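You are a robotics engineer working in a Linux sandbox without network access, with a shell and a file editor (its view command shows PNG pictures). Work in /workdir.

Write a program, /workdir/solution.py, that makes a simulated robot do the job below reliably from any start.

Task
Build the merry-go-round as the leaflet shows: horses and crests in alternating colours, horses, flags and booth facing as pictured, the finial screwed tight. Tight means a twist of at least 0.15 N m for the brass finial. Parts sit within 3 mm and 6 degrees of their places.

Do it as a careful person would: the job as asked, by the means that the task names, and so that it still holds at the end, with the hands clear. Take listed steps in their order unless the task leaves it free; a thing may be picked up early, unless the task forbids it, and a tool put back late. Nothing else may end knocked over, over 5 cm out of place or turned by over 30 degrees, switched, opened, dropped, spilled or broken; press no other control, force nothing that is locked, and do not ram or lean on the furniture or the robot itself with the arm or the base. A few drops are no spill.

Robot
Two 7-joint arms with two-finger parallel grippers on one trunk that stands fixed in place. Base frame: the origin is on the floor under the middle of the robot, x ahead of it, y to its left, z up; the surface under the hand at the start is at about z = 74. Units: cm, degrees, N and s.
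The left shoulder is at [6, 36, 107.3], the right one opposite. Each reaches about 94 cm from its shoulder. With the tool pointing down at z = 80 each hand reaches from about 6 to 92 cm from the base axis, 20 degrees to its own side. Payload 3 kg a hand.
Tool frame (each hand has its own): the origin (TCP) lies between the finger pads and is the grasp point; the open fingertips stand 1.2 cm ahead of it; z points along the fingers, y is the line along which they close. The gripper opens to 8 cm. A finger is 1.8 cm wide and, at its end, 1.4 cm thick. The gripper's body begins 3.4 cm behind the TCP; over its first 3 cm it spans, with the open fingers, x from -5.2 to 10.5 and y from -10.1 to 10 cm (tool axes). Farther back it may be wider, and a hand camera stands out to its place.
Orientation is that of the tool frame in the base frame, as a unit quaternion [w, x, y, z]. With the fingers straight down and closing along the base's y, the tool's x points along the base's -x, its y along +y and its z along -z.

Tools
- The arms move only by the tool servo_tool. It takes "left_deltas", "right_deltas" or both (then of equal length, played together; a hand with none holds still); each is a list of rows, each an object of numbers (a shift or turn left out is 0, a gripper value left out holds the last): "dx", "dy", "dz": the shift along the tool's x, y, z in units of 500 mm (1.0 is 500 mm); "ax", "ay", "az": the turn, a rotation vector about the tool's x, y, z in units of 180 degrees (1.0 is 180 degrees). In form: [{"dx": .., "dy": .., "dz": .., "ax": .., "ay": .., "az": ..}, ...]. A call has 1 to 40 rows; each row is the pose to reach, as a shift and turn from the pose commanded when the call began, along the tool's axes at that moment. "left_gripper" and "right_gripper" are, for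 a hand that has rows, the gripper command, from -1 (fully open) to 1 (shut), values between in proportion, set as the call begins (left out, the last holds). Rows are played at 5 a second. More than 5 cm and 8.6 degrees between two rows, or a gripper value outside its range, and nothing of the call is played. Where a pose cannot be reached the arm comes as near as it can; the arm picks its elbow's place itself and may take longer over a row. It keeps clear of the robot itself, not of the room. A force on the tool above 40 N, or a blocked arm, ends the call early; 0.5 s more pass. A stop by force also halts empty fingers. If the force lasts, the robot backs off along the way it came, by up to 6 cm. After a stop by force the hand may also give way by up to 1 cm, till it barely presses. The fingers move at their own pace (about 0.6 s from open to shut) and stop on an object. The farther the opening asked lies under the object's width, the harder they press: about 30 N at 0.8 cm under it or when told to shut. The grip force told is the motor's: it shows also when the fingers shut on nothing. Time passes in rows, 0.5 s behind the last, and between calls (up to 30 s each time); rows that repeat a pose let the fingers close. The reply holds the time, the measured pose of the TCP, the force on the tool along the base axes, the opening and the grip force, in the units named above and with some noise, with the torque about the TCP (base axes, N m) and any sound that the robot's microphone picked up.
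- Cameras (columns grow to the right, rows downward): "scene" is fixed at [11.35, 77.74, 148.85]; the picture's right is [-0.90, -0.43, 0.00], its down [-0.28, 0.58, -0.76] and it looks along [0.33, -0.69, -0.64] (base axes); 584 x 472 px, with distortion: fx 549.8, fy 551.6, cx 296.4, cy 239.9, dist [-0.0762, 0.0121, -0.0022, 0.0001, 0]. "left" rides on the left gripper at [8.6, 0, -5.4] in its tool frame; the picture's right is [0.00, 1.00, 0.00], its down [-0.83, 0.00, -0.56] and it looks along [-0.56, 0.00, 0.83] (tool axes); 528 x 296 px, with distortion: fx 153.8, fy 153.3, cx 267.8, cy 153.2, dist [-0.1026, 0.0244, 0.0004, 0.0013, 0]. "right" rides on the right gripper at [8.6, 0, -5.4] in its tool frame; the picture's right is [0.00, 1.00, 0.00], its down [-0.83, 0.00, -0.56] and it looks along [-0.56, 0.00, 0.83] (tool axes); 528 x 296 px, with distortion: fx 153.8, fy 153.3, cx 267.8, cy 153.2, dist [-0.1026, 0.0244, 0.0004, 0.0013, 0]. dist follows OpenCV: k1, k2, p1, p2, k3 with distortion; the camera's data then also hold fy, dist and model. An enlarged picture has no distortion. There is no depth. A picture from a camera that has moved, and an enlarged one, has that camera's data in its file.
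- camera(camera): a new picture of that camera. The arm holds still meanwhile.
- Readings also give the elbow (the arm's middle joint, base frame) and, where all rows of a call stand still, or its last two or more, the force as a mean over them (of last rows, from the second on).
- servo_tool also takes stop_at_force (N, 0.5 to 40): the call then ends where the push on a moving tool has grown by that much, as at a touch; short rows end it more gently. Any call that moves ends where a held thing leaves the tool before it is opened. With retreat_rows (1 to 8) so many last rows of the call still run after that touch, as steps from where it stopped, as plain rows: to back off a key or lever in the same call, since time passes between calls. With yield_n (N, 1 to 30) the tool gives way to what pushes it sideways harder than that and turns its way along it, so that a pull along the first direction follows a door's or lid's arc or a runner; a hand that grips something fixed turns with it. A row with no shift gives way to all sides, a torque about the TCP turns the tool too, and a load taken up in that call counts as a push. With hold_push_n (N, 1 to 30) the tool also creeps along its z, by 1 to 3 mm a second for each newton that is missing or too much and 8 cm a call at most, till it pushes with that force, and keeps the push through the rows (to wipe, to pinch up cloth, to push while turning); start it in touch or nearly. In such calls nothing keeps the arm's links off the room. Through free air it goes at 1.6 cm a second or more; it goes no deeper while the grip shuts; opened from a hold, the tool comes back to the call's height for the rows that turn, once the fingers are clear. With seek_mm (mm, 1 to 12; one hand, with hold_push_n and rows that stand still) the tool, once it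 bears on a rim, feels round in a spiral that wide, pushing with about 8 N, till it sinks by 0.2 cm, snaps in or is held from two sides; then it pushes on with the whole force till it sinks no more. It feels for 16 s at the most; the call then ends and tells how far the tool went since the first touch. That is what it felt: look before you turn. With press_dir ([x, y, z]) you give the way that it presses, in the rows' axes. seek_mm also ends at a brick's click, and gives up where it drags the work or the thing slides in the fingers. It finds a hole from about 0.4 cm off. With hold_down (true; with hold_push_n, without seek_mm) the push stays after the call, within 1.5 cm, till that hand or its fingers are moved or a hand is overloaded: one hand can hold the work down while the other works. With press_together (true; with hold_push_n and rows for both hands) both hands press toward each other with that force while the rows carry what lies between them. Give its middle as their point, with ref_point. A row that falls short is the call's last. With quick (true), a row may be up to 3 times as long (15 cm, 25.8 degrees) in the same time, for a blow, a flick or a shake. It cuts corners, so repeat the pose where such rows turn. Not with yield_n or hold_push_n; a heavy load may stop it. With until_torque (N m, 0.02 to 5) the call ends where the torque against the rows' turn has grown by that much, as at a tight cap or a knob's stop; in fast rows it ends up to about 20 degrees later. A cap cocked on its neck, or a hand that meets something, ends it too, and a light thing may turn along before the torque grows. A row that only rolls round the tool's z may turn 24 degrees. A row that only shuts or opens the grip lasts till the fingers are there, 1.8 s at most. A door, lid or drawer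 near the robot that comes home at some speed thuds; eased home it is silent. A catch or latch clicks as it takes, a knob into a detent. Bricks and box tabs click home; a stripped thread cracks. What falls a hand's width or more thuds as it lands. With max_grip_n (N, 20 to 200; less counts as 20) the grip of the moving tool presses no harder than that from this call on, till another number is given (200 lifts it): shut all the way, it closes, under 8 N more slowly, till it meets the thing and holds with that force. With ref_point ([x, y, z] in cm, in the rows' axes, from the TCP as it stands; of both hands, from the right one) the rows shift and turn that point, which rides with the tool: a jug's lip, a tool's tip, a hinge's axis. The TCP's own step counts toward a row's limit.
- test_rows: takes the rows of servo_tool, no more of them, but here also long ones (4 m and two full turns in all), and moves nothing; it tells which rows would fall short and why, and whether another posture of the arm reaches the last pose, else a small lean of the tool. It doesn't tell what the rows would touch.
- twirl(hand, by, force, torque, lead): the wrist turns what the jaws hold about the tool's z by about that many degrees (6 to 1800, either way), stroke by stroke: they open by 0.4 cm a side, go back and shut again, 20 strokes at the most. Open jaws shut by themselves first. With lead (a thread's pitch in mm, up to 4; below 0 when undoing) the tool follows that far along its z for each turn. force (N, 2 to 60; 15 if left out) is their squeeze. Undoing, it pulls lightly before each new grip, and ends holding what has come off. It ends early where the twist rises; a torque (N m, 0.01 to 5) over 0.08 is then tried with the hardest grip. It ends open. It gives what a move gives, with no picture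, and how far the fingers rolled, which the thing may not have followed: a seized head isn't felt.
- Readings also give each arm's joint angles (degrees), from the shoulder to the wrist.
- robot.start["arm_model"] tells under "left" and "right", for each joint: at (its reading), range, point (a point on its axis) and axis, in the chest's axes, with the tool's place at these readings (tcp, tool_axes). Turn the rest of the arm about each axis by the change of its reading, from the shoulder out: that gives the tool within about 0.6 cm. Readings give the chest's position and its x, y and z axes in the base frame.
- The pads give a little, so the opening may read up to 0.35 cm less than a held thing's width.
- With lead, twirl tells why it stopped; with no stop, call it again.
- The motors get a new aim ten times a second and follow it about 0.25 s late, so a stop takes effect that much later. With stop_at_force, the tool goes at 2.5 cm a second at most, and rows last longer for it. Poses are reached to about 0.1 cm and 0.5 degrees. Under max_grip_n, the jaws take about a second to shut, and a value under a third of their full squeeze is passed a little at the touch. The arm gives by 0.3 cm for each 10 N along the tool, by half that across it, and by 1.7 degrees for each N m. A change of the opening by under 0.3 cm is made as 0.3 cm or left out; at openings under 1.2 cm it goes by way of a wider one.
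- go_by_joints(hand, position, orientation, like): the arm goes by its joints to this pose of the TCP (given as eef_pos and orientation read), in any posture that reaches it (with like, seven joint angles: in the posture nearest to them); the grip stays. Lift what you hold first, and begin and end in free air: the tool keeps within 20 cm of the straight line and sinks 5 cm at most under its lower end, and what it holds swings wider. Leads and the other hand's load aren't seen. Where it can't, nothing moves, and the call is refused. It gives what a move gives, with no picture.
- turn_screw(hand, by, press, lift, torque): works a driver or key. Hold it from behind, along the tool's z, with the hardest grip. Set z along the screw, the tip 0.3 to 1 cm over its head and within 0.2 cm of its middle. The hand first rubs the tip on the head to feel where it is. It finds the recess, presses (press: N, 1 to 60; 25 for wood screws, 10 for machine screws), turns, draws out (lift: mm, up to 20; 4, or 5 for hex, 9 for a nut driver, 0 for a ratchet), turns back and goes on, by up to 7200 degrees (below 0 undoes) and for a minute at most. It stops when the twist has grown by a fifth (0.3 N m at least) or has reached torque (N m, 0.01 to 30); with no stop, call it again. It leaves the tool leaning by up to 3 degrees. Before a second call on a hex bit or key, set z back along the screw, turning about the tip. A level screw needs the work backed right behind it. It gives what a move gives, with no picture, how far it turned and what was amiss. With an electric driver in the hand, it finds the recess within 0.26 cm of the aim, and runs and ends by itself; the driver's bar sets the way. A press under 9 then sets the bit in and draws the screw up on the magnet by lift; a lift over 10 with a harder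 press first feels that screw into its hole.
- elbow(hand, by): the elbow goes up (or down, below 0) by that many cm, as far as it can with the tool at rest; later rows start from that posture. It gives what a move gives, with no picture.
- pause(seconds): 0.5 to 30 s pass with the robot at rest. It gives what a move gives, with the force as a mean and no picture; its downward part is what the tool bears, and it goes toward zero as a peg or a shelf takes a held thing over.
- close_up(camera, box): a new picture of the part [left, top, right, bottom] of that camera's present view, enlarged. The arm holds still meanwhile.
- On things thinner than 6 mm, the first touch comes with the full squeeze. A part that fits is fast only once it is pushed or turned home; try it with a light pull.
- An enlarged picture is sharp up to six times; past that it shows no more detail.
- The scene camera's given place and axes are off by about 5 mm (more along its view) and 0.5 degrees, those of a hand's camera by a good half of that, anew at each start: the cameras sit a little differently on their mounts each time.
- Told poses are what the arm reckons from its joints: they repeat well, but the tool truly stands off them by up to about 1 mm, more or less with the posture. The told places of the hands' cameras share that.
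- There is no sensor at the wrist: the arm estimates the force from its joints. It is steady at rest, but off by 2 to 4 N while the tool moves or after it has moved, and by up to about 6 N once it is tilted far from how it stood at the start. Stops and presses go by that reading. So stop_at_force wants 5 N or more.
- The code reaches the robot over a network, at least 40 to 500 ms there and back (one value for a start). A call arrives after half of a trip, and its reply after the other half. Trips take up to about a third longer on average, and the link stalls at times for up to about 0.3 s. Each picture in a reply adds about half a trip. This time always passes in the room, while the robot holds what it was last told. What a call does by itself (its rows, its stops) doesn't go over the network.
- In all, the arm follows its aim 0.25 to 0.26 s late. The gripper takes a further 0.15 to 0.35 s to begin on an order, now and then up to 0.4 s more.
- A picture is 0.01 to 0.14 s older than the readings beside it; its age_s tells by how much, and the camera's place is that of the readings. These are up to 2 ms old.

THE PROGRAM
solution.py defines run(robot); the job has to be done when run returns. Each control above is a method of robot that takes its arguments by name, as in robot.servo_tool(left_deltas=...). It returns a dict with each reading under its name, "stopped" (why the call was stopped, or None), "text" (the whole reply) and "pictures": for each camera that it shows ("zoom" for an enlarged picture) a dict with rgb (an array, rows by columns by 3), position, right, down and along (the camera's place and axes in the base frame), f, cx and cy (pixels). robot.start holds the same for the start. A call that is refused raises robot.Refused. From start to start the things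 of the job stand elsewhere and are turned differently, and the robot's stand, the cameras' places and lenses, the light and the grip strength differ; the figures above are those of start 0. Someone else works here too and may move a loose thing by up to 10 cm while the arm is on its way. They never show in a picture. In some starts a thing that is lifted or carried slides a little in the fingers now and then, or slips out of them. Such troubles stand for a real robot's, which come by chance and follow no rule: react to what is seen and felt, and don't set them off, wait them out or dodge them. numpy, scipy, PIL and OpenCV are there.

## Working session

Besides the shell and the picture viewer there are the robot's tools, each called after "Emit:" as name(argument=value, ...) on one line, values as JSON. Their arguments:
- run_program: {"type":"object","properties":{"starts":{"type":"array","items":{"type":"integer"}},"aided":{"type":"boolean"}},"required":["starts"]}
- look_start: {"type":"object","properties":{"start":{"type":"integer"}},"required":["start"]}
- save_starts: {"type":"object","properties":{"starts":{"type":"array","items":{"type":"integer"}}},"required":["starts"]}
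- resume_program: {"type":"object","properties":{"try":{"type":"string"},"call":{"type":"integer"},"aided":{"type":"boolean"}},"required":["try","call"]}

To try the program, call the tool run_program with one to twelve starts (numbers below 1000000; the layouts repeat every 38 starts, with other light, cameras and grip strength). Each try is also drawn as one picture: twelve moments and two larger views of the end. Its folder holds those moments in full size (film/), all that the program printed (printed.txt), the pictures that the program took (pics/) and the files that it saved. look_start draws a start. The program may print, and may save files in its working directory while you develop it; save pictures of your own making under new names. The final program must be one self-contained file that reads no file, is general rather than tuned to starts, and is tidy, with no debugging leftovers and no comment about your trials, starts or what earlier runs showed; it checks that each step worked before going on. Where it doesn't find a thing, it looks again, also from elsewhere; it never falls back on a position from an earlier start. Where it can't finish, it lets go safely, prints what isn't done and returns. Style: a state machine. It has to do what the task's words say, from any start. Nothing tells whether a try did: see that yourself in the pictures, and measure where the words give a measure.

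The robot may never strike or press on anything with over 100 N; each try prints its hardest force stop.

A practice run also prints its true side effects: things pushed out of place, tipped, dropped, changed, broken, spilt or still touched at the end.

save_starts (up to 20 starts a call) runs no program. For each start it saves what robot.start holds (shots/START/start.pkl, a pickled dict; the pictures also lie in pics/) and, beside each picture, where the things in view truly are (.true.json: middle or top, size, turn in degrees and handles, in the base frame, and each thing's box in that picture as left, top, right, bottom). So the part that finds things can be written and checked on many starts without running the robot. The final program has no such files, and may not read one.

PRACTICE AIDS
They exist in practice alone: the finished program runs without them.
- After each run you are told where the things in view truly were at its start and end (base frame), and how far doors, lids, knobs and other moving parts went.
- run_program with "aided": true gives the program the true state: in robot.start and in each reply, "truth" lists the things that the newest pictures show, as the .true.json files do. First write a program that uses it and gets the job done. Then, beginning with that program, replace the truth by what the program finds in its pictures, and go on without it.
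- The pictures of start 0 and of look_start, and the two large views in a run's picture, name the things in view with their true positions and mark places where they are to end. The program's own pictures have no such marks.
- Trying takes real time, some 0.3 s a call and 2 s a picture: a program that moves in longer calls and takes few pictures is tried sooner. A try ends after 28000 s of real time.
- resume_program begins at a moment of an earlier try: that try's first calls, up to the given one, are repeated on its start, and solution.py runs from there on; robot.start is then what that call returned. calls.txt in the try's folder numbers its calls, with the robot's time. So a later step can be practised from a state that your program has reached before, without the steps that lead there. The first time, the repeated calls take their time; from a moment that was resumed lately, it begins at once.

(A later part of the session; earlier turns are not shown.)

```bash
cd /workdir && cat src/60_job.py
```

```text
# ---------------------------------------------------------------- the job

class State(Enum):
    FIND_PLINTH = auto()
    CALIBRATE = auto()
    SURVEY = auto()
    SEARCH = auto()
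    PLAN = auto()
    APPROACH = auto()
    GRASP = auto()
    DRAG = auto()
    LIFT = auto()
    CARRY = auto()
    ALIGN = auto()
    INSERT = auto()
    SCREW = auto()
    REGRIP = auto()
    EASE_BACK = auto()
    PUT_BACK = auto()
    RECOVER = auto()
    RELEASE = auto()
    CHECK = auto()
    STRAIGHTEN = auto()
    INSPECT = auto()
    FINISH = auto()
    DONE = auto()


# By how much a held part may be off, in the tool's axes: as it was gripped, and after it has slid.
GRIPPED = (0.08, 0.03, 0.08, 0.5, 1.0, 1.0)
SLID = (0.4, 0.05, 0.4, 1.0, 8.0, 2.0)
# The play of a part in its seat, and how it may stand there when it has just been let go.
SEATED = (0.05, 0.05, 0.05, 0.5, 0.5, 2.0)
LET_GO = (0.15, 0.1, 0.15, 1.5, 2.5, 3.0)
# Where a camera looks at the table from, as (distance, yaw, lean), the best stands first.
STANDS = [(38, -50, 10), (40, 0, 14), (38, 50, 10), (30, 0, -12), (34, 100, 0), (34, -100, 0),
          (32, 40, -15), (32, -40, -15), (34, -150, -5)]
MOST_ATTEMPTS, MOST_PINCHES = 15, 6
PITCH, STROKE, MOST_STROKES = 0.1, 240, 18
COLUMN_PLAY = 4.0        # by which the column can turn on its peg, either way


class Job:
    def __init__(self, robot):
        self.robot, readings = robot, dict(robot.start)
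        self.arms = {name: Arm(robot, name, readings) for name in SIDE}
        self.world = World(74.0)
        self.plinth = Seat(PLINTH, np.eye(4), entry=0.0)
        self.seats = leaflet_seats(self.plinth)
        self.move = None         # the move under way
        self.failed = []         # arms and grips that came to nothing
        self.missing = []        # the kinds to search for, each with the place to begin
        self.least_edges = 0.56  # the share of its edges by which a loose part is believed to be there
        self.is_tight = False

    def run(self):
        state = State.FIND_PLINTH
        while state is not State.DONE:
            try:
                state = getattr(self, state.name.lower())()
            except Dropped:
                state = State.RECOVER
            except Exception as fault:
                print(f"Cannot go on from {state.name}: {fault!r}")
                state = State.DONE if state is State.FINISH else State.FINISH
        self.report()

    def report(self):
        undone = [seat.kind.name for seat in self.seats if seat.thing is None or seat.is_off or seat.is_askew]
        print("Not done: " + ", ".join(undone) if undone else "The merry-go-round is built and its finial is tight.")

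    # ---- getting about

    def fly(self, arm, goal, gap=None):
        route = find_route(self.world, arm, goal, max(arm.gap, gap or 0))
        return route is not None and not arm.play(route, gap)

    def is_free(self, arm, tool):
        return Room(self.world, [arm.load]).of_both(tool, 8.0, arm.load) > 1.5

    def sidestep(self, arm):
        """Takes a hand that has no way to its rest a little way in some direction, mostly to its own side."""
        stands = (shift(*step) @ arm.aim for step in RANDOM.normal((0, 7 * SIDE[arm.name], 3), 5, (12, 3)))
        return any(self.is_free(arm, stand) and self.fly(arm, stand) for stand in stands)

    def park(self, arm, posture=None):
        """Takes an arm to its rest, and there into a given posture or out of a wound-up one; tells whether it got there.

        With its wrist flipped over, an arm gets there only with the tool leaning.
        """
        pose, sidesteps = rest_pose(arm), 0
        while not (near(arm.aim, pose, 1, 45) or self.fly(arm, pose) or self.fly(arm, pose @ turn(y=-40))):
            sidesteps += 1
            if sidesteps > 4 or not self.sidestep(arm):
                return False
        if posture is not None or is_wound_up(arm):
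            posture = rest_postures(arm)[0] if posture is None else posture
            with suppress(self.robot.Refused):
                arm.act("go_by_joints", position=pose[:3, 3].tolist(), orientation=[0, 0, 1, 0], like=posture.tolist())
        return True

    def travel(self, arm, goal, gap=None):
        """Takes a hand to a pose by a clear route, with the other arm out of the way."""
        for other in self.arms.values():
            if other is not arm:
                self.park(other)
        return self.fly(arm, goal, gap)

    def get_to(self, arm, goal, gap=None, posture=None):
        """Travels to a pose; if there is no direct route, by way of the arm's rest."""
        return self.travel(arm, goal, gap) or self.park(arm, posture) and self.travel(arm, goal, gap)

    def visit(self, arm, stands, count, gap=None):
        """Takes a hand to the first so many of these poses that are free and in reach, one by one."""
        return islice((stand for stand in stands if self.is_free(arm, stand) and self.travel(arm, stand, gap)), count)

    def look_round(self, arm, centre, reach, count, swing=0.0):
        """Enlarged and wide pictures, by turns, of the table round a centre."""
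        stands = [viewpoint(centre, distance, yaw * SIDE[arm.name] + swing, lean) for distance, yaw, lean in STANDS]
        square = centre + grid((-reach, reach), (-reach, reach), (0,))
        return [view for _ in self.visit(arm, stands, count, 8.0)
                for view in (arm.look_closely(square, 1.0), arm.look())]

    def look_down_on(self, arm, thing, count=1):
        """More pictures of a thing, from above and from other sides."""
        stands = [viewpoint(thing.middle, distance, yaw_of(arm.aim) - 180 + side)
                  for distance, side in product((18, 24, 30), (35, -35, 80, -80))]
        return [arm.look_closely(np.r_[thing.skin, ball(thing.middle, 3)], 1.5) for _ in self.visit(arm, stands, count)]

    def arm_for(self, point):
        return self.arms["left" if point[1] > self.plinth.thing.middle[1] else "right"]

    # ---- finding things

    def find_plinth(self):
        self.plinth.attempts += 1
        pictures, ahead, found = self.robot.start["pictures"], np.array([60, 0, self.world.table]), []
        if not self.world.things:
            views = [scene_view(pictures["scene"])] + [arm.view_of(pictures[name]) for name, arm in self.arms.items()]
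            found = self.world.gather([PLINTH], 1, views, ahead, 35)
        self.world.things = found
        for arm in self.arms.values():
            found = found or self.world.gather([PLINTH], 1, self.look_round(arm, ahead + (0, 0, 8), 24, 3), ahead, 35)
        if not found or self.plinth.attempts > 3:
            return State.FINISH
        self.plinth.thing = found[0]
        self.world.add(LEAFLET, standing(*(found[0].middle[:2] + (17, 0)), self.world.table, -90))
        return State.CALIBRATE

    def calibrate(self):
        """Finds, by the plinth and the finger pads, how each camera sits and how it tints colours."""
        world, plinth = self.world, self.plinth.thing
        for name, arm in self.arms.items():
            stands = [viewpoint(plinth.middle, 24, yaw * SIDE[name]) for yaw in (55, -10, -85, 20, -45, 100, -130)]
            views = [arm.look_closely(plinth.skin, 1.1) for _ in self.visit(arm, stands, 3, 5.0)]
            pads = arm.look_closely(carry(arm.pose, pad_shape(arm.gap).ends))
            mount, found = find_mount(world, plinth, views, pads)
            if not found.is_sure:
                return State.FIND_PLINTH
            plinth.pose = standing(*found.pose[:3, 3], yaw_of(found.pose))
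            arm.mount, arm.cast, world.table = mount, find_cast(views, plinth), found.pose[2, 3]
        return State.SURVEY

    def survey(self):
        """Finds the leaflet, and on both sides of the plinth the mat with the parts."""
        world, middle = self.world, self.plinth.thing.middle
        centres = {name: np.array([middle[0] - 1, middle[1] + 30 * side, world.table]) for name, side in SIDE.items()}
        views = {name: self.look_round(self.arms[name], centres[name], 16, 4) for name in ("right", "left")}
        leaflet = world.all_of(LEAFLET)[0]
        world.locate(leaflet, views["left"][1::2] + views["right"][1::2],
                     (3, 5, 0.2, 0.3, 0.3, 7), [shift(2) @ leaflet.pose], tries=6)
        for name, centre in centres.items():
            for kinds, count in KIT[name]:
                if len(world.gather(kinds, count, views[name], centre, 12 if MAT in kinds else 25)) < count:
                    self.missing.append((kinds[0], centre))
            world.find_clutter(views[name], centre, 36)
        return State.PLAN

    def search(self):
        """Looks for the parts of one form: where one was last, and from there on all over the table."""
        world, plinth, (kind, last) = self.world, self.plinth.thing, self.missing.pop(0)
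        centres = [plinth.middle + (-2, y, 0) for y in (0, 29, -29, 54, -54)]
        for x, y, _ in [last, *sorted(centres, key=lambda other: norm(other - last))]:
            centre = np.array([x, y, world.table])
            arm = self.arm_for(centre)
            views = self.look_round(arm, centre, 14, 4, RANDOM.uniform(-20, 20))
            if abs(y - plinth.middle[1]) > 45:
                world.find_clutter(views, centre, 18)
            if world.find_again(plinth, views) if kind is PLINTH else self.find_rest(arm, kind, views, centre):
                return State.PLAN
        self.least_edges -= 0.05
        return State.PLAN

    def find_rest(self, arm, kind, views, centre):
        """Counts in what is seen of a form and bears a closer look; tells whether all are there."""
        world = self.world
        world.take_stock(kind, views, centre)
        for askew in (False, True):
            for thing in world.gather(family_of(kind), world.lacks(kind), views, centre, 20, askew):
                if not self.is_seen(arm, thing, self.look_down_on(arm, thing, 2)):
                    world.things.remove(thing)
        return not world.lacks(kind)

    def is_seen(self, arm, thing, views):
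        """Measures a loose part and tells whether it is there, as it was thought to be or otherwise."""
        found = self.world.locate(thing, views, ROUGH, thing.kind.mistakable(thing.pose))
        if not (found.is_fair and found.edges > self.least_edges):
            views += self.look_down_on(arm, thing, 2) if len(views) < 2 else []
            if thing.kind is PLINTH or not self.world.resettle(thing, views, self.least_edges):
                return False
        thing.kind = self.world.recognise(thing.kind, thing.pose, views, [thing])
        return True

    def lose(self, thing):
        self.missing.append((thing.kind, thing.middle))
        return State.SEARCH

    # ---- choosing the next move

    def free(self, kind):
        return [thing for thing in self.world.all_of(kind) if thing.carrier is None]

    def next_seat(self):
        """The first empty seat, after counting in each part that has been seen to sit in its own."""
        for seat in self.seats:
            for thing in self.free(seat.kind):
                if seat.thing is None and seat.holds(thing.pose) and (seat.kind is not FINIAL or self.is_tight):
                    seat.take(thing)
            if seat.thing is None:
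                return seat
        return None

    def moves_for(self, seat):
        """Moves towards filling a seat, or None in their stead.

        First the plinth is set straight, and strays are taken from its side before the carousel shuts them in.
        """
        world, plinth = self.world, self.plinth.thing
        planner = Planner(world, self.arms.values(), self.failed, seat.attempts >= 4)
        if seat is self.seats[0] and seat.attempts < 3 and not planner.is_handy(plinth):
            yield planner.choose([plinth], planner.handy_places(plinth))
        for thing in world.things:
            is_stray = world.level(thing.middle) == world.table and norm((thing.middle - plinth.middle)[:2]) < 20
            if is_stray and thing.kind.tilts and thing.carrier is None:
                yield planner.move_to(seat, [thing]) if thing.kind is seat.kind else planner.move_aside(thing, None)
                yield planner.make_way(thing, self.seats)
        yield planner.move_to(seat, self.free(seat.kind))
        for thing in self.free(seat.kind):
            yield planner.make_way(thing, self.seats)
            yield planner.drag(thing)

    def plan(self):
        if self.missing:
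            return State.SEARCH
        seat = self.next_seat()
        for other in self.seats:
            if other.is_askew and other.pinches < MOST_PINCHES:
                other.pinches += 1
                self.move = Planner(self.world, self.arms.values(), [], True).pinch(other)
                if self.move:
                    return State.STRAIGHTEN
        if (seat is None or seat.kind is COLUMN) and any(other.thing and other.is_new for other in self.seats):
            return State.INSPECT
        if seat is None or seat.attempts >= MOST_ATTEMPTS:
            return State.FINISH
        seat.attempts += 1
        self.move = next(filter(None, self.moves_for(seat)), None)
        if self.move:
            for other in self.seats:
                if other.thing is self.move.thing:
                    other.vacate()
            return State.APPROACH
        seat.attempts += 2
        self.failed = []
        self.missing.append((seat.kind, [*self.free(seat.kind), self.plinth.thing][0].middle))
        return State.SEARCH

    # ---- picking a part up

    def hover(self, tool):
        """Takes the open hand of a move to just short of a pose."""
        move = self.move
        if move.posture is not None:
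            self.park(move.arm, move.posture)
        return self.get_to(move.arm, drawn_back(tool, HOVER), move.wide, move.posture)

    def approach(self):
        """Hovers over the part and makes sure of what and where it is."""
        move, arm, thing = self.move, self.move.arm, self.move.thing
        thing.pose = move.start
        if not self.hover(move.pick):
            self.failed.append((arm, move.pick))
            return State.PLAN
        move.views = [arm.look_closely(thing.skin, 1.3)]
        if is_low(move.views[0]):
            move.views += self.look_down_on(arm, thing)
        if not self.is_seen(arm, thing, move.views):
            if thing.kind is not PLINTH:
                self.world.things.remove(thing)
            return self.lose(thing)
        if thing.kind is not move.seat.kind or not near(move.start, thing.pose, 0.5, 6):
            return State.PLAN
        move.start = thing.pose
        if thing.kind.holder and tilt_of(thing.pose) < 10 and abs(move.pick[2, 1]) > 0.02:
            move.start = standing(*thing.pose[:3, 3], yaw_of(thing.pose))    # held cocked, it would stick in its socket
        if len(move.views) > 1 and not self.travel(arm, drawn_back(move.pick, HOVER)):
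            return State.PLAN
        return State.GRASP if move.grip.width else State.DRAG
< truncated lines 311-328 >
... pick = move.arm, move.thing, move.pick
        arm.move(drawn_back(pick, 3), pick, step=0.2 if move.grip.grazes else 0.5, stop_at_force=8)
        if move.grip.grazes and arm.move(raised(pick, -0.45), step=0.1, stop_at_force=6):
            arm.move(raised(arm.pose, 0.1))
        views = [arm.look_closely(thing.skin)]
        if near(arm.pose, pick, 0.25 + 0.25 * move.grip.grazes, 2) and world.locate(thing, views, CLOSE).is_fair:
            if is_low(views[0]):
                world.locate(thing, views + move.views, CLOSE)
            holder = world.holder_of(thing)
            if holder and tilt_of(thing.pose) < 3:
                holder.pose = standing(*thing.pose[:3, 3], yaw_of(thing.pose))
            if self.take_hold(move.grip.force):
                is_on_stud = thing.kind is FINIAL and move.seat.base and apart(thing.pose, move.seat.pose)[0] < 0.7
                return State.SCREW if is_on_stud else State.LIFT
            arm.set_gap(move.wide)
        arm.move(drawn_back(pick, HOVER), step=1.0)
        self.failed.append((arm, pick))
        return State.PLAN

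    def take_hold(self, force):
        """Shuts the fingers, which draw the part into their middle; tells whether they hold it."""
        move, arm, thing = self.move, self.move.arm, self.move.thing
        if arm.set_gap(0.0, max_grip_n=force) or not self.is_held():
            return False
        offset = untwist(inv(move.grip.pose) @ inv(thing.pose) @ arm.pose) * (1, 0, 1, 0, 1, 0)
        move.held = inv(move.grip.pose @ twist(offset))
        arm.take(thing, move.held)
        return True

    def is_held(self):
        """Whether the fingers press on something as wide as the place of the grip."""
        arm, width = self.move.arm, self.move.grip.width
        return max(width - 0.37, EMPTY_GAP) < arm.gap < width + 0.2 and arm.read("grip_force") > 8

    def find_in_hand(self, views):
        """Measures the held part anew; tells whether it is seen there."""
        move, thing = self.move, self.move.thing
        thing.local, options = move.held, {"frame": views[-1].tool @ shift(z=0.4), "poses": [move.arm.pose @ move.held]}
        found = self.world.locate(thing, views, GRIPPED, **options)
        if found.edges < 0.72:
            slid = self.world.locate(thing, views, SLID, keep=False, **options)
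            if slid.is_fair and slid.edges > found.edges + 0.07:
                found, thing.pose = slid, slid.pose
        if not near(move.held, thing.local, 0.2, 3):
            move.held = thing.local
        return found.is_fair and self.is_held()

    def lift(self):
        arm, thing = self.move.arm, self.move.thing
        arm.move(raised(arm.aim, 1.2), step=0.3)
        arm.move(raised(arm.aim, 1.8), step=0.8)
        return State.CARRY if self.find_in_hand([arm.look_closely(thing.skin)]) else State.PUT_BACK

    # ---- bringing it to its seat

    def over_seat(self, height):
        """The tool's pose that holds the part so high above its seat."""
        return raised(self.move.seat.pose, height) @ inv(self.move.thing.local)

    def height(self):
        return self.move.thing.pose[2, 3] - self.move.seat.pose[2, 3]

    def find_base(self, views):
        """Measures the carousel or the holder as a whole, and then the part that bears the seat."""
        base = self.move.seat.base.thing
        root = base.root
        level = standing(*root.pose[:2, 3], self.world.level(root.middle), yaw_of(root.pose))
        fits = [self.world.locate(root, views, CLOSE, [level], frame=level)]
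        if len(self.world.group(root)) > 1:
            fits.append(self.world.locate(base, views, SEATED, alone=base is root))
        is_there = any(found.is_fair for found in fits)
        if root.kind is PLINTH and not is_there and not self.missing:
            self.lose(root)
        return is_there

    def carry(self):
        """A wide part hides its seat from the camera, so that is looked at from both sides first."""
        arm, thing, seat = self.move.arm, self.move.thing, self.move.seat
        if seat.base and thing.kind in DISCS:
            above = self.over_seat(seat.entry + 6)
            sides = sorted((-16, 16), key=lambda side: apart(above @ shift(y=side), arm.aim))
            stands = [above @ shift(x, side, z) for x, z in ((-3, 0), (3, -5)) for side in sides]
            views = [arm.look_closely(ball(seat.pose[:3, 3], 6), 1.0) for _ in self.visit(arm, stands, 2)]
            if not self.find_base(views):
                return State.PUT_BACK
        arrived = self.is_held() and self.get_to(arm, self.over_seat(seat.entry + 2.5))
        return State.ALIGN if arrived else State.PUT_BACK

    def align(self):
        arm, thing, seat = self.move.arm, self.move.thing, self.move.seat
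        if thing.kind is FINIAL and seat.base:
            back = self.wind_back()
            self.move.held = thing.local = thing.local @ turn(z=-back)
        for height in (seat.entry + 0.6, seat.entry + 0.3):
            views = [arm.look_closely(np.r_[thing.skin, ball(seat.pose[:3, 3], 4)], 1.0)]
            if not self.find_in_hand(views) or seat.base and thing.kind not in DISCS and not self.find_base(views):
                return State.PUT_BACK
            arm.move(self.over_seat(height), step=0.5, angle=3, stop_at_force=8)
        return State.INSERT

    def push_down(self):
        """Lowers the part, going on from wherever a bevel has nudged it, until it is home or stuck."""
        arm, last = self.move.arm, np.inf
        while 0.12 < self.height() < last - 0.08:
            last = self.height()
            arm.move(raised(arm.aim, -last - 0.1), step=0.15, stop_at_force=8)

    def insert(self):
        move, arm, seat = self.move, self.move.arm, self.move.seat
        self.push_down()
        if move.thing.kind is FINIAL and seat.base:
            return State.SCREW
        if self.height() > 0.25 and seat.base:
            arm.play([arm.aim] * 3, hold_push_n=9, seek_mm=3, press_dir=(-arm.aim[2, :3]).tolist())
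            self.push_down()
        if self.height() < 0.35:
            return State.RELEASE
        move.misses += 1
        arm.move(self.over_seat(seat.entry + 2.5), step=0.5)
        return State.CARRY if move.misses < 3 else State.PUT_BACK

    def put_back(self):
        """Gives up a move: the part goes back to where it was taken."""
        move, arm, thing = self.move, self.move.arm, self.move.thing
        self.failed.append((arm, move.pick))
        move.seat = Seat(thing.kind, move.start)
        self.get_to(arm, self.over_seat(move.seat.entry + 2.5))
        self.find_in_hand([arm.look_closely(thing.skin, 1.3)])
        arm.move(self.over_seat(move.seat.entry + 0.3), step=0.5, angle=3, stop_at_force=8)
        self.push_down()
        return State.RELEASE

    def recover(self):
        """A part has slipped out of the fingers, and is looked for under them."""
        thing = self.move.thing
        self.move.arm.let_go(self.move.ajar)
        thing.pose = standing(*thing.pose[:2, 3], self.world.table, yaw_of(thing.pose))
        return self.lose(thing)

    def release(self):
        arm = self.move.arm
        arm.let_go(self.move.ajar)
        arm.move(drawn_back(arm.aim, 2), drawn_back(arm.aim, HOVER), step=1.0)
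        return State.CHECK

    def check(self):
        """Measures how the part has come to rest; where that is in doubt, also from above."""
        arm, thing, seat = self.move.arm, self.move.thing, self.move.seat
        views = [arm.look_closely(np.r_[thing.skin, ball(seat.pose[:3, 3], 4)], 1.1)]
        for again in (False, True):
            if again:
                views += self.look_down_on(arm, thing)
            if seat.base:
                self.find_base(views)
                found = self.world.locate(thing, views, LET_GO, seat.stances, frame=seat.pose, tries=4)
            else:
                upright = standing(*seat.pose[:3, 3], yaw_of(seat.pose))
                found = self.world.locate(thing, views, ROUGH, [seat.pose if lies(seat.pose) else upright])
            if found.is_fair and seat.holds(thing.pose):
                return State.PLAN
        return State.PLAN if self.is_seen(arm, thing, views) else self.lose(thing)

    def straighten(self):
        """Pinches a part that is askew in its socket, which stands it upright. The jolt may tip its neighbours."""
        move, arm, seat = self.move, self.move.arm, self.move.seat
        aside = inv(move.place) @ move.pick
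        if not self.hover(move.pick):
            return State.PLAN
        for back in (2.0, 0.0):
            views = [arm.look_closely(ball(seat.pose[:3, 3], 5), 1.0)]
            if not self.find_base(views) or arm.move(drawn_back(move.place @ aside, back), step=0.5, stop_at_force=8):
                break
        else:
            arm.move(move.place, step=0.2, stop_at_force=8)
            arm.set_gap(0.0, max_grip_n=LIGHT_GRIP)
            if self.height() > 0.2:
                arm.move(raised(arm.aim, 0.05 - self.height()), step=0.15, stop_at_force=8)
        for other in self.seats:
            other.is_new |= other.base is seat.base
        seat.vacate()
        return State.RELEASE

    # ---- the finial

    def wind_back(self):
        """Rolls the wrist back far enough for a stroke; tells by how much."""
        arm = self.move.arm
        back = float(np.clip(arm.joints[6] - arm.chain.range[6, 1] + 30 + STROKE, 1, 300))
        for _ in range(2):
            arm.play([arm.aim @ turn(z=-back / 2 * min(row / 8, 1)) for row in range(1, 10)])
        return back

    def wind(self, by, **options):
        """Turns the finial about its axis, following the thread."""
        arm, axis = self.move.arm, shift(*self.move.thing.pose[:3, 3])
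        angles = np.r_[np.linspace(0, by, int(abs(by) / 8) + 2)[1:], by]
        return arm.play([axis @ standing(0, 0, -PITCH * angle / 360, -angle) @ inv(axis) @ arm.aim
                         for angle in angles], **options)

    def fingers_slide(self):
        """Whether the finial's ribs stay behind as the shut fingers turn on a little."""
        arm, thing = self.move.arm, self.move.thing
        before = arm.look_closely(thing.skin)
        self.wind(4)
        return rib_shift(before, arm.look_closely(thing.skin), thing.local) > 2.2

    def screw(self):
        """One stroke. The shut fingers slide on the finial only at well over the twist that is asked for."""
        move = self.move
        move.strokes += 1
        resists = self.wind(STROKE, until_torque=0.45)
        is_down = self.height() < 0.28
        if is_down:
            if resists:
                self.wind(8)     # a stop backs off a little
            resists = self.fingers_slide()
        move.slides = move.slides + 1 if resists else 0
        if not self.is_held():
            return State.PUT_BACK
        if move.slides >= 2 and is_down:
            self.is_tight = True
            return State.EASE_BACK
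        if move.slides < 4 and move.strokes < MOST_STROKES:
            return State.REGRIP
        move.arm.act("twirl", by=-1800, lead=-10 * PITCH)
        move.strokes = move.slides = 0
        move.misses += 1
        return State.LIFT if move.arm.gap < move.grip.width + 0.2 and move.misses < 3 else State.RELEASE

    def regrip(self):
        move, arm, thing = self.move, self.move.arm, self.move.thing
        arm.let_go(move.ajar)
        self.wind_back()
        views = [arm.look_closely(np.r_[thing.skin, ball(move.seat.pose[:3, 3], 4)], 1.0)]
        self.find_base(views)
        if self.world.locate(thing, views, CLOSE).is_fair:
            thing.pose = standing(*thing.pose[:3, 3], yaw_of(arm.aim @ inv(move.grip.pose)))
            arm.move(thing.pose @ move.grip.pose, step=0.2)
            if self.take_hold(SCREW_GRIP):
                return State.SCREW
        return State.RELEASE

    def ease_back(self):
        """The tight finial has taken the column to the end of its play, and now turns it back to the middle."""
        arm, seat = self.move.arm, self.move.seat
        column, yaws = seat.base.base.thing, []
        for _ in range(3):
            self.world.locate(column, [arm.look_closely(ball(seat.pose[:3, 3], 7), 1.0)], SEATED)
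            yaws.append(yaw_of(column.pose))
            left = COLUMN_PLAY - wrap(yaws[-1] - yaws[0])
            if left < 0.8:
                break
            self.wind(-min(left, 2.5))
        return State.RELEASE

    # ---- the end

    def look_over(self):
        """Pictures of the carousel from above and from round it, by both arms."""
        plinth, views = self.plinth.thing, []
        skin = np.concatenate([thing.skin for thing in self.world.group(plinth)])
        middle, top = (skin.min(0) + skin.max(0)) / 2, np.r_[plinth.pose[:2, 3], skin[:, 2].max() - 5]
        for arm in sorted(self.arms.values(), key=lambda arm: near(arm.aim, rest_pose(arm), 1, 5)):
            side = SIDE[arm.name]
            above = [viewpoint(top, 21, yaw * side, lean) for lean in (-20, 0) for yaw in (50, 90, 0)]
            around = [viewpoint(middle, distance, yaw * side, lean)
                      for distance, lean in ((26, 25), (30, 10)) for yaw in (-15, -75)]
            views += [arm.look_closely(ball(top, 8.5), 1.0) for _ in self.visit(arm, above, 1)]
            views += [arm.look_closely(skin, 1.05) for _ in self.visit(arm, around, 2)]
        return views

    def inspect(self):
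        """Measures each new part in its seat; one that is off and can be taken out is put in anew."""
        world, plinth, views = self.world, self.plinth.thing, self.look_over()
        world.locate(plinth, views, CLOSE)
        for base in dict.fromkeys(seat.base.thing for seat in self.seats if seat.thing and seat.is_new):
            world.locate(base, views, SEATED, alone=base is plinth)
        for seat in self.seats:
            if seat.thing is None or not seat.is_new:
                continue
            thing, seat.is_new = seat.thing, False
            found = world.locate(thing, views, LET_GO, seat.stances, frame=seat.pose, alone=True, keep=False)
            seat.is_off = found.support > 60 and not (found.is_fair and seat.holds(found.pose, 0.3, 6))
            if seat.is_off and thing.kind is not FINIAL and world.group(thing) == [thing]:
                seat.vacate()
                thing.pose = found.pose
                return self.lose(thing)
            if thing.kind.holder and found.is_fair and not seat.is_off:
                thing.pose = found.pose
        return State.PLAN

    def finish(self):
        """Sets down whatever is still held, and takes both hands clear."""
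        for arm in self.arms.values():
            if arm.load:
                arm.move(raised(arm.aim, self.world.table - arm.load.skin[:, 2].min()), step=0.5, stop_at_force=8)
                self.release()
        for arm in self.arms.values():
            self.park(arm)
        return State.DONE


def run(robot):
    Job(robot).run()
```

```bash
cd /workdir && cat src/50_plan.py
```

```text
# ---------------------------------------------------------------- planning

class Room:
    """Tells how far a hand, its wrist and its load keep from the things round them."""

    FAR = 3.0

    def __init__(self, world, without=(), margin=0.6):
        things = [thing for thing in world.things if thing.kind is not MAT and thing not in without]
        clouds = [(thing.skin, margin * (thing.kind is LEAFLET)) for thing in things] + [(world.clutter, 0.7)]
        self.points = np.concatenate([cloud for cloud, _ in clouds])
        self.padding = np.concatenate([np.full(len(cloud), padding) for cloud, padding in clouds])
        self.tree, self.level = cKDTree(self.points), world.level

    def of_balls(self, middles, radius):
        distance, index = self.tree.query(middles, distance_upper_bound=radius + self.FAR)
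        gaps = distance - np.r_[self.padding, 0][index]
        return min(gaps.min(), (middles[:, 2] - self.level(middles)).min()) - radius

    def of_hand(self, tool, gap):
        local = carry(inv(tool), self.points)
        close = (np.abs(local - (3, 0, -11)) < np.add((9, 10.5, 13), self.FAR)).all(1)
        local, padding, least = local[close], self.padding[close], self.FAR
        for pose, half, radius in finger_boxes(gap) + PALM + BRACKETS:
            core = np.subtract(half, radius)
            outside = np.abs((local - pose[:3, 3]) @ pose[:3, :3]) - core
            gaps = np.linalg.norm(np.maximum(outside, 0), axis=1) + np.minimum(outside.max(1), 0) - padding
            corners = carry(tool @ pose, CORNERS * core)
            above = (corners[:, 2] - self.level(corners)).min()
            least = min(least, gaps.min(initial=np.inf) - radius, above - radius)
        return least

    def of_wrist(self, chain, joints):
        points = chain.forward(joints)[1]
        return self.of_balls(points[4] + np.outer((0, 0.2, 0.4), points[3] - points[4]), 6.5)

    def of_both(self, tool, gap, load):
        spare = self.of_hand(tool, gap)
        return spare if load is None else min(spare, self.of_balls(carry(tool @ load.local, load.kind.shape.skin), 0))


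CORNERS = grid((-1, 1), (-1, 1), (-1, 1))
HOVER = 6.0


def drawn_back(tool, by):
    return tool @ shift(z=-by)


@dataclass
class Path:
    """Poses of the tool with the arm's joints at each."""
    poses: list
    postures: list
    strain: float = 0.0

    def on_to(self, chain, *stops):
        """This path continued through stops, turning whichever way round suits the wrist; or None."""
        path = self
        for stop in stops:
            if near(path.poses[-1], stop, 0.01, 0.05):
                continue
            options = []
            for long_way in (False, True):
                leg = between(path.poses[-1], stop, 3.5, 7.5, long_way)
                postures = chain.trace(leg, path.postures[-1])
                if postures:
                    strain = chain.strain(postures[-1]) + 0.2 * long_way
                    options.append(Path(path.poses + leg, path.postures + postures, max(path.strain, strain)))
                    if strain < 0.2:
                        break
            if not options:
                return None
            path = min(options, key=lambda option: option.strain)
        return path


def find_route(world, arm, goal, gap):
    """The lowest way to a pose that keeps clear of everything."""
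    room = Room(world, [arm.load])
    ends = [(tool, room.of_both(tool, gap, arm.load)) for tool in (arm.aim, goal)]

    def is_clear(tool, joints):
        wanted = min(1.5, *(spare - 0.2 + 0.05 * apart(tool, end)[0] for end, spare in ends))
        return room.of_both(tool, gap, arm.load) >= wanted and room.of_wrist(arm.chain, joints) > 0

    def ways():
        """Stops on the way: first level ones, and last a slanting way by a point above where the tool aims."""
        detours = product((0, 2, 4, 7, 11, 16, 22), (0, 6), (0, 4, -10))
        for lift, back, ahead in sorted(detours, key=lambda detour: np.abs(detour).sum()):
            first, last = drawn_back(arm.aim, back), drawn_back(goal, back)
            height = max(first[2, 3], last[2, 3]) + lift
            yield first, *(shift(ahead, 0, height - tool[2, 3]) @ tool for tool in (first, last)), last
        for lift, height in product((0, 7), (10, 6, 14)):
            yield raised(arm.aim, lift), raised(drawn_back(goal, -HOVER), height)

    for stops in ways() if arm.chain.reaches(goal) else ():
        path = Path([arm.aim], [arm.joints]).on_to(arm.chain, *stops, goal)
        if path and all(map(is_clear, path.poses[1:], path.postures[1:])) and arm.can_follow(path.poses):
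            return path.poses[1:] + [goal]
    return None


def viewpoint(point, distance, yaw, lean=0.0):
    """The tool's pose for its camera to look at a point from a distance."""
    camera = pointing_down(0, 0, 0, yaw, lean) @ MOUNT
    return shift(*(point - camera[:3, 3] - distance * camera[:3, 2])) @ camera @ inv(MOUNT)


def ball(middle, radius):
    return middle + radius * np.r_[np.eye(3), -np.eye(3)]


@dataclass(eq=False)
class Seat:
    """A place for a kind of part: on the part in another seat, or else in the base frame."""
    kind: Kind
    local: np.ndarray
    base: "Seat" = None
    thing: Thing = None
    entry: float = None
    attempts: int = 0
    pinches: int = 0
    is_new: bool = True      # not yet inspected
    is_off: bool = False     # found to be wrong, and past mending

    def __post_init__(self):
        self.entry = self.kind.entry if self.entry is None else self.entry

    @property
    def pose(self):
        return self.local if self.base is None else self.base.thing.pose @ self.local

    @property
    def stances(self):
        """The ways in which a part may come to stand here, the right one first."""
        leans = [np.multiply(way, lean) for lean in self.kind.play for way in (1, -1)]
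        return [self.pose, self.pose @ turn(z=180),
                *(self.pose @ shift(z=0.27 + norm(lean) / 90) @ turn(*lean) @ shift(z=-0.3) for lean in leans)]

    @property
    def is_askew(self):
        """Whether the part leans or rides high in its socket. A flag cannot lean far in its own."""
        if not (self.thing and self.kind.holder):
            return False
        off = inv(self.pose) @ self.thing.pose
        return norm(off[:3, 3]) > 0.27 or tilt_of(off) > (6 if self.kind is FLAG else 3.5)

    def holds(self, pose, distance=0.25, angle=4.5):
        """Whether a part at this pose is in the seat. In a socket it may still be askew."""
        bounds = (0.6, 42) if self.kind.holder else (distance, angle)
        return any(near(other, self.pose, *bounds) for other in self.kind.alike(pose))

    def vacate(self):
        self.thing.pass_to(None)
        self.thing, self.is_new, self.is_off = None, True, False

    def take(self, thing):
        thing.pose = min(thing.kind.alike(thing.pose), key=lambda pose: apart(pose, self.pose)[1])
        thing.pass_to(self.base.thing)
        self.thing = thing


def open_seat(kind, place, local):
    """A seat on a bare top, for a thing at a pose in the frame of that place."""
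    pose = place @ local
    return Seat(kind, raised(pose, place[2, 3] - kind.shape.lowest(pose)), entry=0.0)


def leaflet_seats(plinth):
    """The seats in the order of the leaflet's steps. The crests end at the front, which a leaning hand can reach."""
    platform, column = Seat(PLATFORM, shift(z=2.2), plinth), Seat(COLUMN, shift(z=4.4), plinth)
    deck, canopy = Seat(DECK, shift(z=6.4), column), Seat(CANOPY, standing(0, 0, 6.9, 30), column)
    return [platform, *(Seat(HORSES[k % 2], local, platform) for k, local in enumerate(HORSE_SEATS)),
            column, deck, *(Seat(CRESTS[k % 2], CREST_SEATS[k], deck) for k in (3, 4, 2, 5, 0, 1)),
            canopy, Seat(FINIAL, shift(z=3.5), canopy),
            Seat(BOOTH, BOOTH_SEAT, plinth), *(Seat(FLAG, local, plinth) for local in FLAG_SEATS)]


# Joint angles of the right arm at rest: with its elbow up, then swung outwards and inwards.
POSTURES = np.array([(-7, -15, -11, 143, -3, 52, -16), (59, -48, -71, 139, -49, 70, 18), (66, -64, -72, 137, -59, 82, 25),
                     (-94, -44, 69, 139, 45, 67, -52), (-101, -58, 72, 138, 56, 78, -60)], float)


def rest_pose(arm):
    return pointing_down(48, 50 * SIDE[arm.name], 102)


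def rest_postures(arm):
    mirror = np.array([-SIDE[arm.name], 1] * 4)[:7]
    return [arm.chain.follow(rest_pose(arm), posture * mirror) for posture in POSTURES]


def is_wound_up(arm):
    return np.abs(arm.joints[[0, 2, 4]]).max() > 80


@dataclass
class Move:
    """One way to bring a thing to a seat. Of the poses in which it looks alike, it is taken in one."""
    thing: Thing
    start: np.ndarray
    grip: Grip
    seat: Seat
    cost: float
    wide: float = None               # the opening on the way in
    arm: Arm = None
    posture: np.ndarray = None       # to be taken first, at rest
    views: list = None               # of the thing where it is picked up
    held: np.ndarray = None          # the thing's pose in the hand
    misses: int = 0
    strokes: int = 0
    slides: int = 0

    @property
    def pick(self):
        return self.start @ self.grip.pose

    @property
    def place(self):
        return self.seat.pose @ self.grip.pose

    @property
    def ajar(self):
        return max(self.grip.width + 0.9, 2.2)


def is_workable(tool):
    """Whether the tool points downwards and closes about level."""
    return tool[2, 2] < -0.4 and abs(tool[2, 1]) < 0.45


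def awkwardness(tool):
    """Grows from zero as the tool turns its camera from the robot's side, or closes on a slope."""
    return abs(wrap(yaw_of(tool) - 180)) / 400 + 4 * abs(tool[2, 1])


def faces_robot(thing):
    return abs(wrap(yaw_of(thing.pose) + 90)) < 15


class Planner:
    """Chooses the thing, the grip, the arm and its posture for a seat.

    A bold one goes closer to the leaflet, and folds an arm tighter.
    """

    LEAST_ROOM = 0.15

    def __init__(self, world, arms, failed, is_bold):
        self.world, self.arms, self.failed = world, arms, failed
        self.least_stretch = 0.0 if is_bold else 17.5
        self.room_without = lru_cache(None)(lambda *things: Room(world, things, -0.2 if is_bold else 0.6))
        self.postures = lru_cache(None)(rest_postures)
        self.spares = {}

    def spare(self, room, tool, grip, gap, lift=0.0):
        """The least room that the hand has at a pose, on its way back from there, and above it."""
        tool = raised(tool, 0.4 * grip.grazes)
        key = room, gap, (tool + 1e-6).round(2).tobytes()
        if key not in self.spares:
            poses = [drawn_back(tool, by) for by in (0, 1, 2, 4, HOVER)]
            poses += [raised(tool, by) for by in np.arange(lift, 0.5, -1.5)]
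            self.spares[key] = Room.FAR
            for pose in poses:
                if self.spares[key] > 0:
                    self.spares[key] = min(self.spares[key], room.of_hand(pose, gap))
        return self.spares[key]

    def opening(self, room, pick, grip):
        """The room at a pick with the fingers' opening; that is a narrow one only if it leaves more room."""
        wide, narrow = min(grip.width + 2.0, 8.0), max(grip.width + 1.0, 1.5)
        return max((self.spare(room, pick, grip, gap), gap) for gap in (wide, narrow))

    def arms_for(self, *tools):
        """The arms that can work at these poses, without folding too tightly or meeting the other one at its rest."""
        if not all(map(is_workable, tools)):
            return []
        tightest = min(arm.chain.stretch(drawn_back(tool, HOVER)) for arm in self.arms for tool in tools)
        return [arm for arm in self.arms if tightest > self.least_stretch and arm.chain.reaches(*tools)
                and min(SIDE[arm.name] * tool[1, 3] for tool in tools) > -36]

    def picks(self, thing, loose):
        poses = ((start, grip, start @ grip.pose) for start in thing.kind.alike(thing.pose)
                 for grip in thing.kind.grips if loose or not grip.loose)
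        return [(start, grip, pick) for start, grip, pick in poses if self.arms_for(pick)]

    def options(self, things, seats, loose=False, gone=()):
        """The moves that leave room for the hand, cheapest first, each with the cost of its tightness."""
        moves = []
        for thing in things:
            for (start, grip, pick), (seat, cost) in product(self.picks(thing, loose), seats):
                place = seat.pose @ grip.pose
                arms = self.arms_for(place, pick)
                if arms:
                    cost += 0.5 * max(min(arm.chain.stretch(pick) for arm in arms) - ARM_LENGTH + 4, 0)
                    looks_outwards = seat.base and seat.local[:2, 3] @ (seat.local @ grip.pose)[:2, 0] < -1
                    cost += grip.cost + awkwardness(pick) + awkwardness(place) + 0.6 * bool(looks_outwards)
                    cost += 0.01 * (pick[0, 3] + norm(pick[:3, 3] - place[:3, 3]))
                    moves.append(Move(thing, start, grip, seat, cost))
        for move in sorted(moves, key=lambda move: move.cost):
            spare, move.wide = self.opening(self.room_without(*gone), move.pick, move.grip)
            if spare > self.LEAST_ROOM:
                room = self.room_without(*gone or [move.thing])
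                spare = min(spare, self.spare(room, move.place, move.grip, move.ajar, move.seat.entry + 2.5))
            if spare > self.LEAST_ROOM:
                yield move, 1.5 * max(0.8 - spare, 0) + 8 * max(0.4 - spare, 0)

    def strain(self, move, chain, path):
        """How hard a move is on an arm that begins with a path; infinite if it cannot make it."""
        strain = 0.0
        for tool, room in ((move.pick, self.room_without()), (move.place, self.room_without(move.thing))):
            path = path.on_to(chain, raised(tool, 10), drawn_back(tool, HOVER), tool)
            if path is None or room.of_wrist(chain, path.postures[-1]) < 0.5:
                return np.inf
            strain += chain.strain(path.postures[-1])
            path = path.on_to(chain, raised(tool, 10))
            if path is None:
                return np.inf
        return strain + path.strain

    def beginnings(self, move):
        """The arms and postures that may begin a move, as (cost, arm, posture)."""
        for arm in self.arms_for(move.pick, move.place):
            if not any(other is arm and near(pick, move.pick, 1, 12) for other, pick in self.failed):
                across = 0.04 * max(-SIDE[arm.name] * (move.pick[1, 3] + move.place[1, 3]), 0)
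                yield across + 0.5 * is_wound_up(arm), arm, None
                for number, posture in enumerate(self.postures(arm)):
                    yield across + 0.4 + 0.1 * number, arm, posture

    def choose(self, things, seats, loose=False):
        chosen, least = None, np.inf
        for move, tightness in islice(self.options(things, seats, loose), 60):
            if move.cost > least - 0.15:
                break
            for cost, arm, posture in sorted(self.beginnings(move), key=lambda beginning: beginning[0]):
                cost += move.cost + tightness
                if cost < least - 0.15:
                    path = Path([arm.aim], [arm.joints]) if posture is None else Path([rest_pose(arm)], [posture])
                    cost += self.strain(move, arm.chain, path)
                    if cost < least:
                        chosen, least = replace(move, arm=arm, posture=posture, cost=cost), cost
        return chosen

    def onward(self, thing, pose, goal):
        """The cost of bringing a thing on from another pose to a seat, if there is one to go to."""
        if goal is None:
            return 0.0
        options = self.options([Thing(thing.kind, pose)], [(goal, 0.0)], gone=[thing])
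        return next((move.cost + tightness for move, tightness in options), np.inf)

    def empty_holders(self, thing, goal):
        """The holders that a thing may go into, its own too if it is turned round."""
        world, kind = self.world, thing.kind
        taken = [world.holder_of(other) for other in world.all_of(*family_of(kind)) if other is not thing]
        seats = [Seat(kind, local, Seat(holder.kind, holder.pose, thing=holder))
                 for holder in world.all_of(kind.holder) if holder not in taken for local in holder.kind.alike(np.eye(4))]
        return [(seat, self.onward(thing, seat.pose, goal)) for seat in seats
                if not any(near(seat.pose, pose, 1, 30) for pose in kind.alike(thing.pose))]

    def free_places(self, thing):
        """Open places on the mats that one arm reaches along with a thing, each in a dozen turns."""
        room, steps = self.room_without(thing), np.arange(-9, 9.1, 3)
        places = np.concatenate([carry(mat.pose, grid(steps, steps, [MAT_HEIGHT])) for mat in self.world.all_of(MAT)])
        free = np.minimum(room.tree.query(places + (0, 0, 3))[0], 12)
        awkward = 0.1 * np.linalg.norm(places - thing.middle, axis=1) + 0.5 * np.maximum(52 - places[:, 0], 0)
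        awkward += [20 * (not self.arms_for(pointing_down(*place), pointing_down(*thing.middle))) for place in places]
        return [standing(*place, yaw) for place in places[np.argsort(awkward - free)[:2]] for yaw in range(0, 360, 30)]

    def resting_places(self, thing, goal):
        """Where a thing may be stood up to be gripped anew, each with the cost of going on from there."""
        if thing.kind.holder:
            seats = self.empty_holders(thing, goal)
        else:
            tilts, seats = [(0, 0), *(ring(10, 4) if lies(thing.pose) else ())], []
            for upright in self.free_places(thing):
                cost = self.onward(thing, upright, goal)
                seats += [(open_seat(thing.kind, upright, turn(*tilt, 0)), cost + 0.05 * norm(tilt)) for tilt in tilts]
        return [(seat, cost) for seat, cost in seats if cost < np.inf]

    def lying_places(self, thing):
        """Where a thing may be laid down again: best flat, and with its top towards the robot's middle."""
        poses = [(0.0, rest) for rest in thing.kind.rests()[1:] if tilt_of(rest) < 100]
        poses.append((1.0, shift(*-thing.middle) @ thing.pose))
        seats = [(open_seat(thing.kind, place, pose), cost) for place in self.free_places(thing) for cost, pose in poses]
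        room, skin = self.room_without(thing), thing.kind.shape.skin
        return [(seat, cost + 2 * seat.pose[:2, 2] @ unit(seat.pose[:2, 3])) for seat, cost in seats
                if not near(seat.pose, thing.pose, 5, 35) and room.tree.query(carry(seat.pose, skin))[0].min() > 0.6]

    def stretch(self, plinth_pose):
        """How far the arms must stretch to the back of a carousel that stands at a pose."""
        return max(arm.chain.stretch(pointing_down(*plinth_pose[:3, 3] + (7, 0, 20))) for arm in self.arms)

    def is_handy(self, plinth):
        return faces_robot(plinth) and self.stretch(plinth.pose) < ARM_LENGTH - 3

    def is_on_table(self, point, margin=0.0):
        """Whether a point lies by a margin behind the mats' front edges, which are near the table's."""
        return point[0] - margin >= max((mat.middle[0] for mat in self.world.all_of(MAT)), default=np.inf) - MAT_SIDE / 2

    def handy_places(self, plinth):
        """Where the plinth may stand between the mats, in easy reach and with its front to the robot."""
        room, seats = self.room_without(plinth), []
        for offset in grid(np.arange(-10, 3, 2), np.arange(-6, 7, 2), (0,)):
            pose = standing(*(plinth.middle + offset), -90) @ shift(*-PLINTH.shape.middle)
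            skin = carry(pose, PLINTH.shape.skin)
            spare = room.tree.query(skin)[0].min()
            on_table = offset[0] >= 0 or self.is_on_table(plinth.middle + offset, 7)
            is_better = not faces_robot(plinth) or self.stretch(pose) < self.stretch(plinth.pose) - 1.5
            if is_better and spare > 0.7 and on_table and np.all(self.world.level(skin) == self.world.table):
                cost = 0.1 * norm(offset) + 0.15 * max(6 - spare, 0) + 0.5 * max(self.stretch(pose) - ARM_LENGTH + 5, 0)
                seats.append((Seat(PLINTH, pose), cost))
        return seats

    def move_aside(self, thing, goal):
        """A move that stands a thing up better for its seat, or else lays it down where it is easier to take."""
        move = self.choose([thing], self.resting_places(thing, goal), loose=True)
        if move is None and tilt_of(thing.pose) > 10:
            return self.choose([thing], self.lying_places(thing), loose=True)
        return move

    def has_room(self, thing, room):
        return any(self.opening(room, pick, grip)[0] > 0.3 for _, grip, pick in self.picks(thing, True))

    def blocker(self, thing):
        """The small part that must go before the hand has room at a thing, if there is one."""
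        others = [other for other in self.world.things
                  if other.kind.tilts and other is not thing and self.world.group(other) == [other]]
        others = sorted(others, key=lambda other: norm(other.middle - thing.middle))[:5]
        for count, last in enumerate([None, *others]):
            if self.has_room(thing, self.room_without(*others[:count])):
                return last
        return None

    def make_way(self, thing, seats):
        """A move that takes the blocker of a thing aside, or else early to a socket of its own."""
        other = self.blocker(thing)
        if other is None:
            return None
        aside = [(seat, cost) for seat, cost in self.resting_places(other, None)
                 if norm(seat.pose[:3, 3] - thing.middle) > 12]
        own = [(seat, 0.0) for seat in seats if seat.kind is other.kind and seat.base.thing and not seat.thing]
        return self.choose([other], aside) or self.choose([other], own if other.kind.holder and not other.carrier else [])

    def open_spots(self, thing):
        """Where a flat part can slide to over the table, the most open places first."""
        room, skin, seats = self.room_without(thing), thing.skin[::3], []
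        least = min(room.tree.query(skin)[0].min(), 0.6) - 0.3
        for step in grid(np.arange(-16, 9, 2), np.arange(-12, 13, 1.5), (0,)):
            way = skin + np.linspace(0, 1, 17)[:, None, None] * step
            spares = np.minimum(room.tree.query(way)[0].min(1), 5)
            is_downhill = np.all(self.world.level(way) <= self.world.level(thing.middle))
            if norm(step) > 2 and spares.min() > least and is_downhill and self.is_on_table(thing.middle + step, -1.5):
                seats.append((Seat(thing.kind, shift(*step) @ thing.pose), 0.1 * (norm(step) + step[0]) - spares[-1]))
        return sorted(seats, key=lambda seat: seat[1])

    def drag(self, thing):
        """A move that draws a flat part into the open from where no finger fits beside it."""
        if not thing.kind.holder or abs(thing.pose[2, 1]) < 0.97:
            return None
        room, seats = self.room_without(thing), self.open_spots(thing)
        roomy = list(islice((seat for seat in seats if self.has_room(Thing(thing.kind, seat[0].pose), room)), 4))
        face = carry(thing.pose, thing.kind.shape.dabs)
        face = face[face[:, 2] > face[:, 2].mean()]
        spots = face[[np.linalg.norm(face - thing.middle, axis=1).argmin(), room.tree.query(face)[0].argmax()]]
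        stand_in = Thing(replace(thing.kind, period=360, grips=touches(thing.pose, spots)), thing.pose)
        move = self.choose([stand_in], roomy or seats[:8], loose=True)
        return move and replace(move, thing=thing, wide=0.0)

    def pinch(self, seat):
        """A move that starts with the open fingers upright round the top of a part that is askew in its socket."""
        top = carry(inv(seat.pose) @ seat.thing.pose, seat.kind.shape.middle * (0, 0, 1.6))
        beside = replace(seat, local=seat.local @ shift(*top[:2]))
        move = self.choose([Thing(seat.kind, beside.pose)], [(beside, 0.0)])
        return move and replace(move, thing=seat.thing, start=beside.pose, seat=seat, wide=move.ajar)

    def move_to(self, seat, things):
        """A move straight to the seat, or else one that brings a thing nearer to that."""
        move = self.choose(things, [(seat, 0.0)])
        for thing in things:
            move = move or self.move_aside(thing, seat)
        return move
```

```bash
cd /workdir && echo "{'limit':3600}" > dev/cfg.txt && cat src/*.py dev/tail.py > solution.py && sed -n 308,332p src/60_job.py
```

```text
        if len(move.views) > 1 and not self.travel(arm, drawn_back(move.pick, HOVER)):
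            return State.PLAN
        return State.GRASP if move.grip.width else State.DRAG

    def drag(self):
        """Sets the shut fingertips on a flat part and draws it along."""
        move, arm, thing = self.move, self.move.arm, self.move.thing
        is_blocked = arm.move(drawn_back(move.pick, 3), raised(move.pick, 0.3), step=0.3, stop_at_force=8)
        if not is_blocked and arm.move(raised(move.pick, -0.5), step=0.1, stop_at_force=6):
            pressed = raised(arm.aim, -0.25)
            arm.move(pressed, shift(*(move.place - move.pick)[:2, 3]) @ pressed, step=0.3, stop_at_force=20)
            thing.pose = shift(*(arm.pose - pressed)[:2, 3]) @ thing.pose
        else:
            self.failed.append((arm, move.pick))
        move.seat = Seat(thing.kind, thing.pose)
        arm.move(raised(arm.aim, 0.9), step=0.3)
        return State.RELEASE

    def grasp(self):
        move, world = self.move, self.world
        arm, thing, pick = move.arm, move.thing, move.pick
        arm.move(drawn_back(pick, 3), pick, step=0.2 if move.grip.grazes else 0.5, stop_at_force=8)
        if move.grip.grazes and arm.move(raised(pick, -0.45), step=0.1, stop_at_force=6):
            arm.move(raised(arm.pose, 0.1))
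        views = [arm.look_closely(thing.skin)]
```

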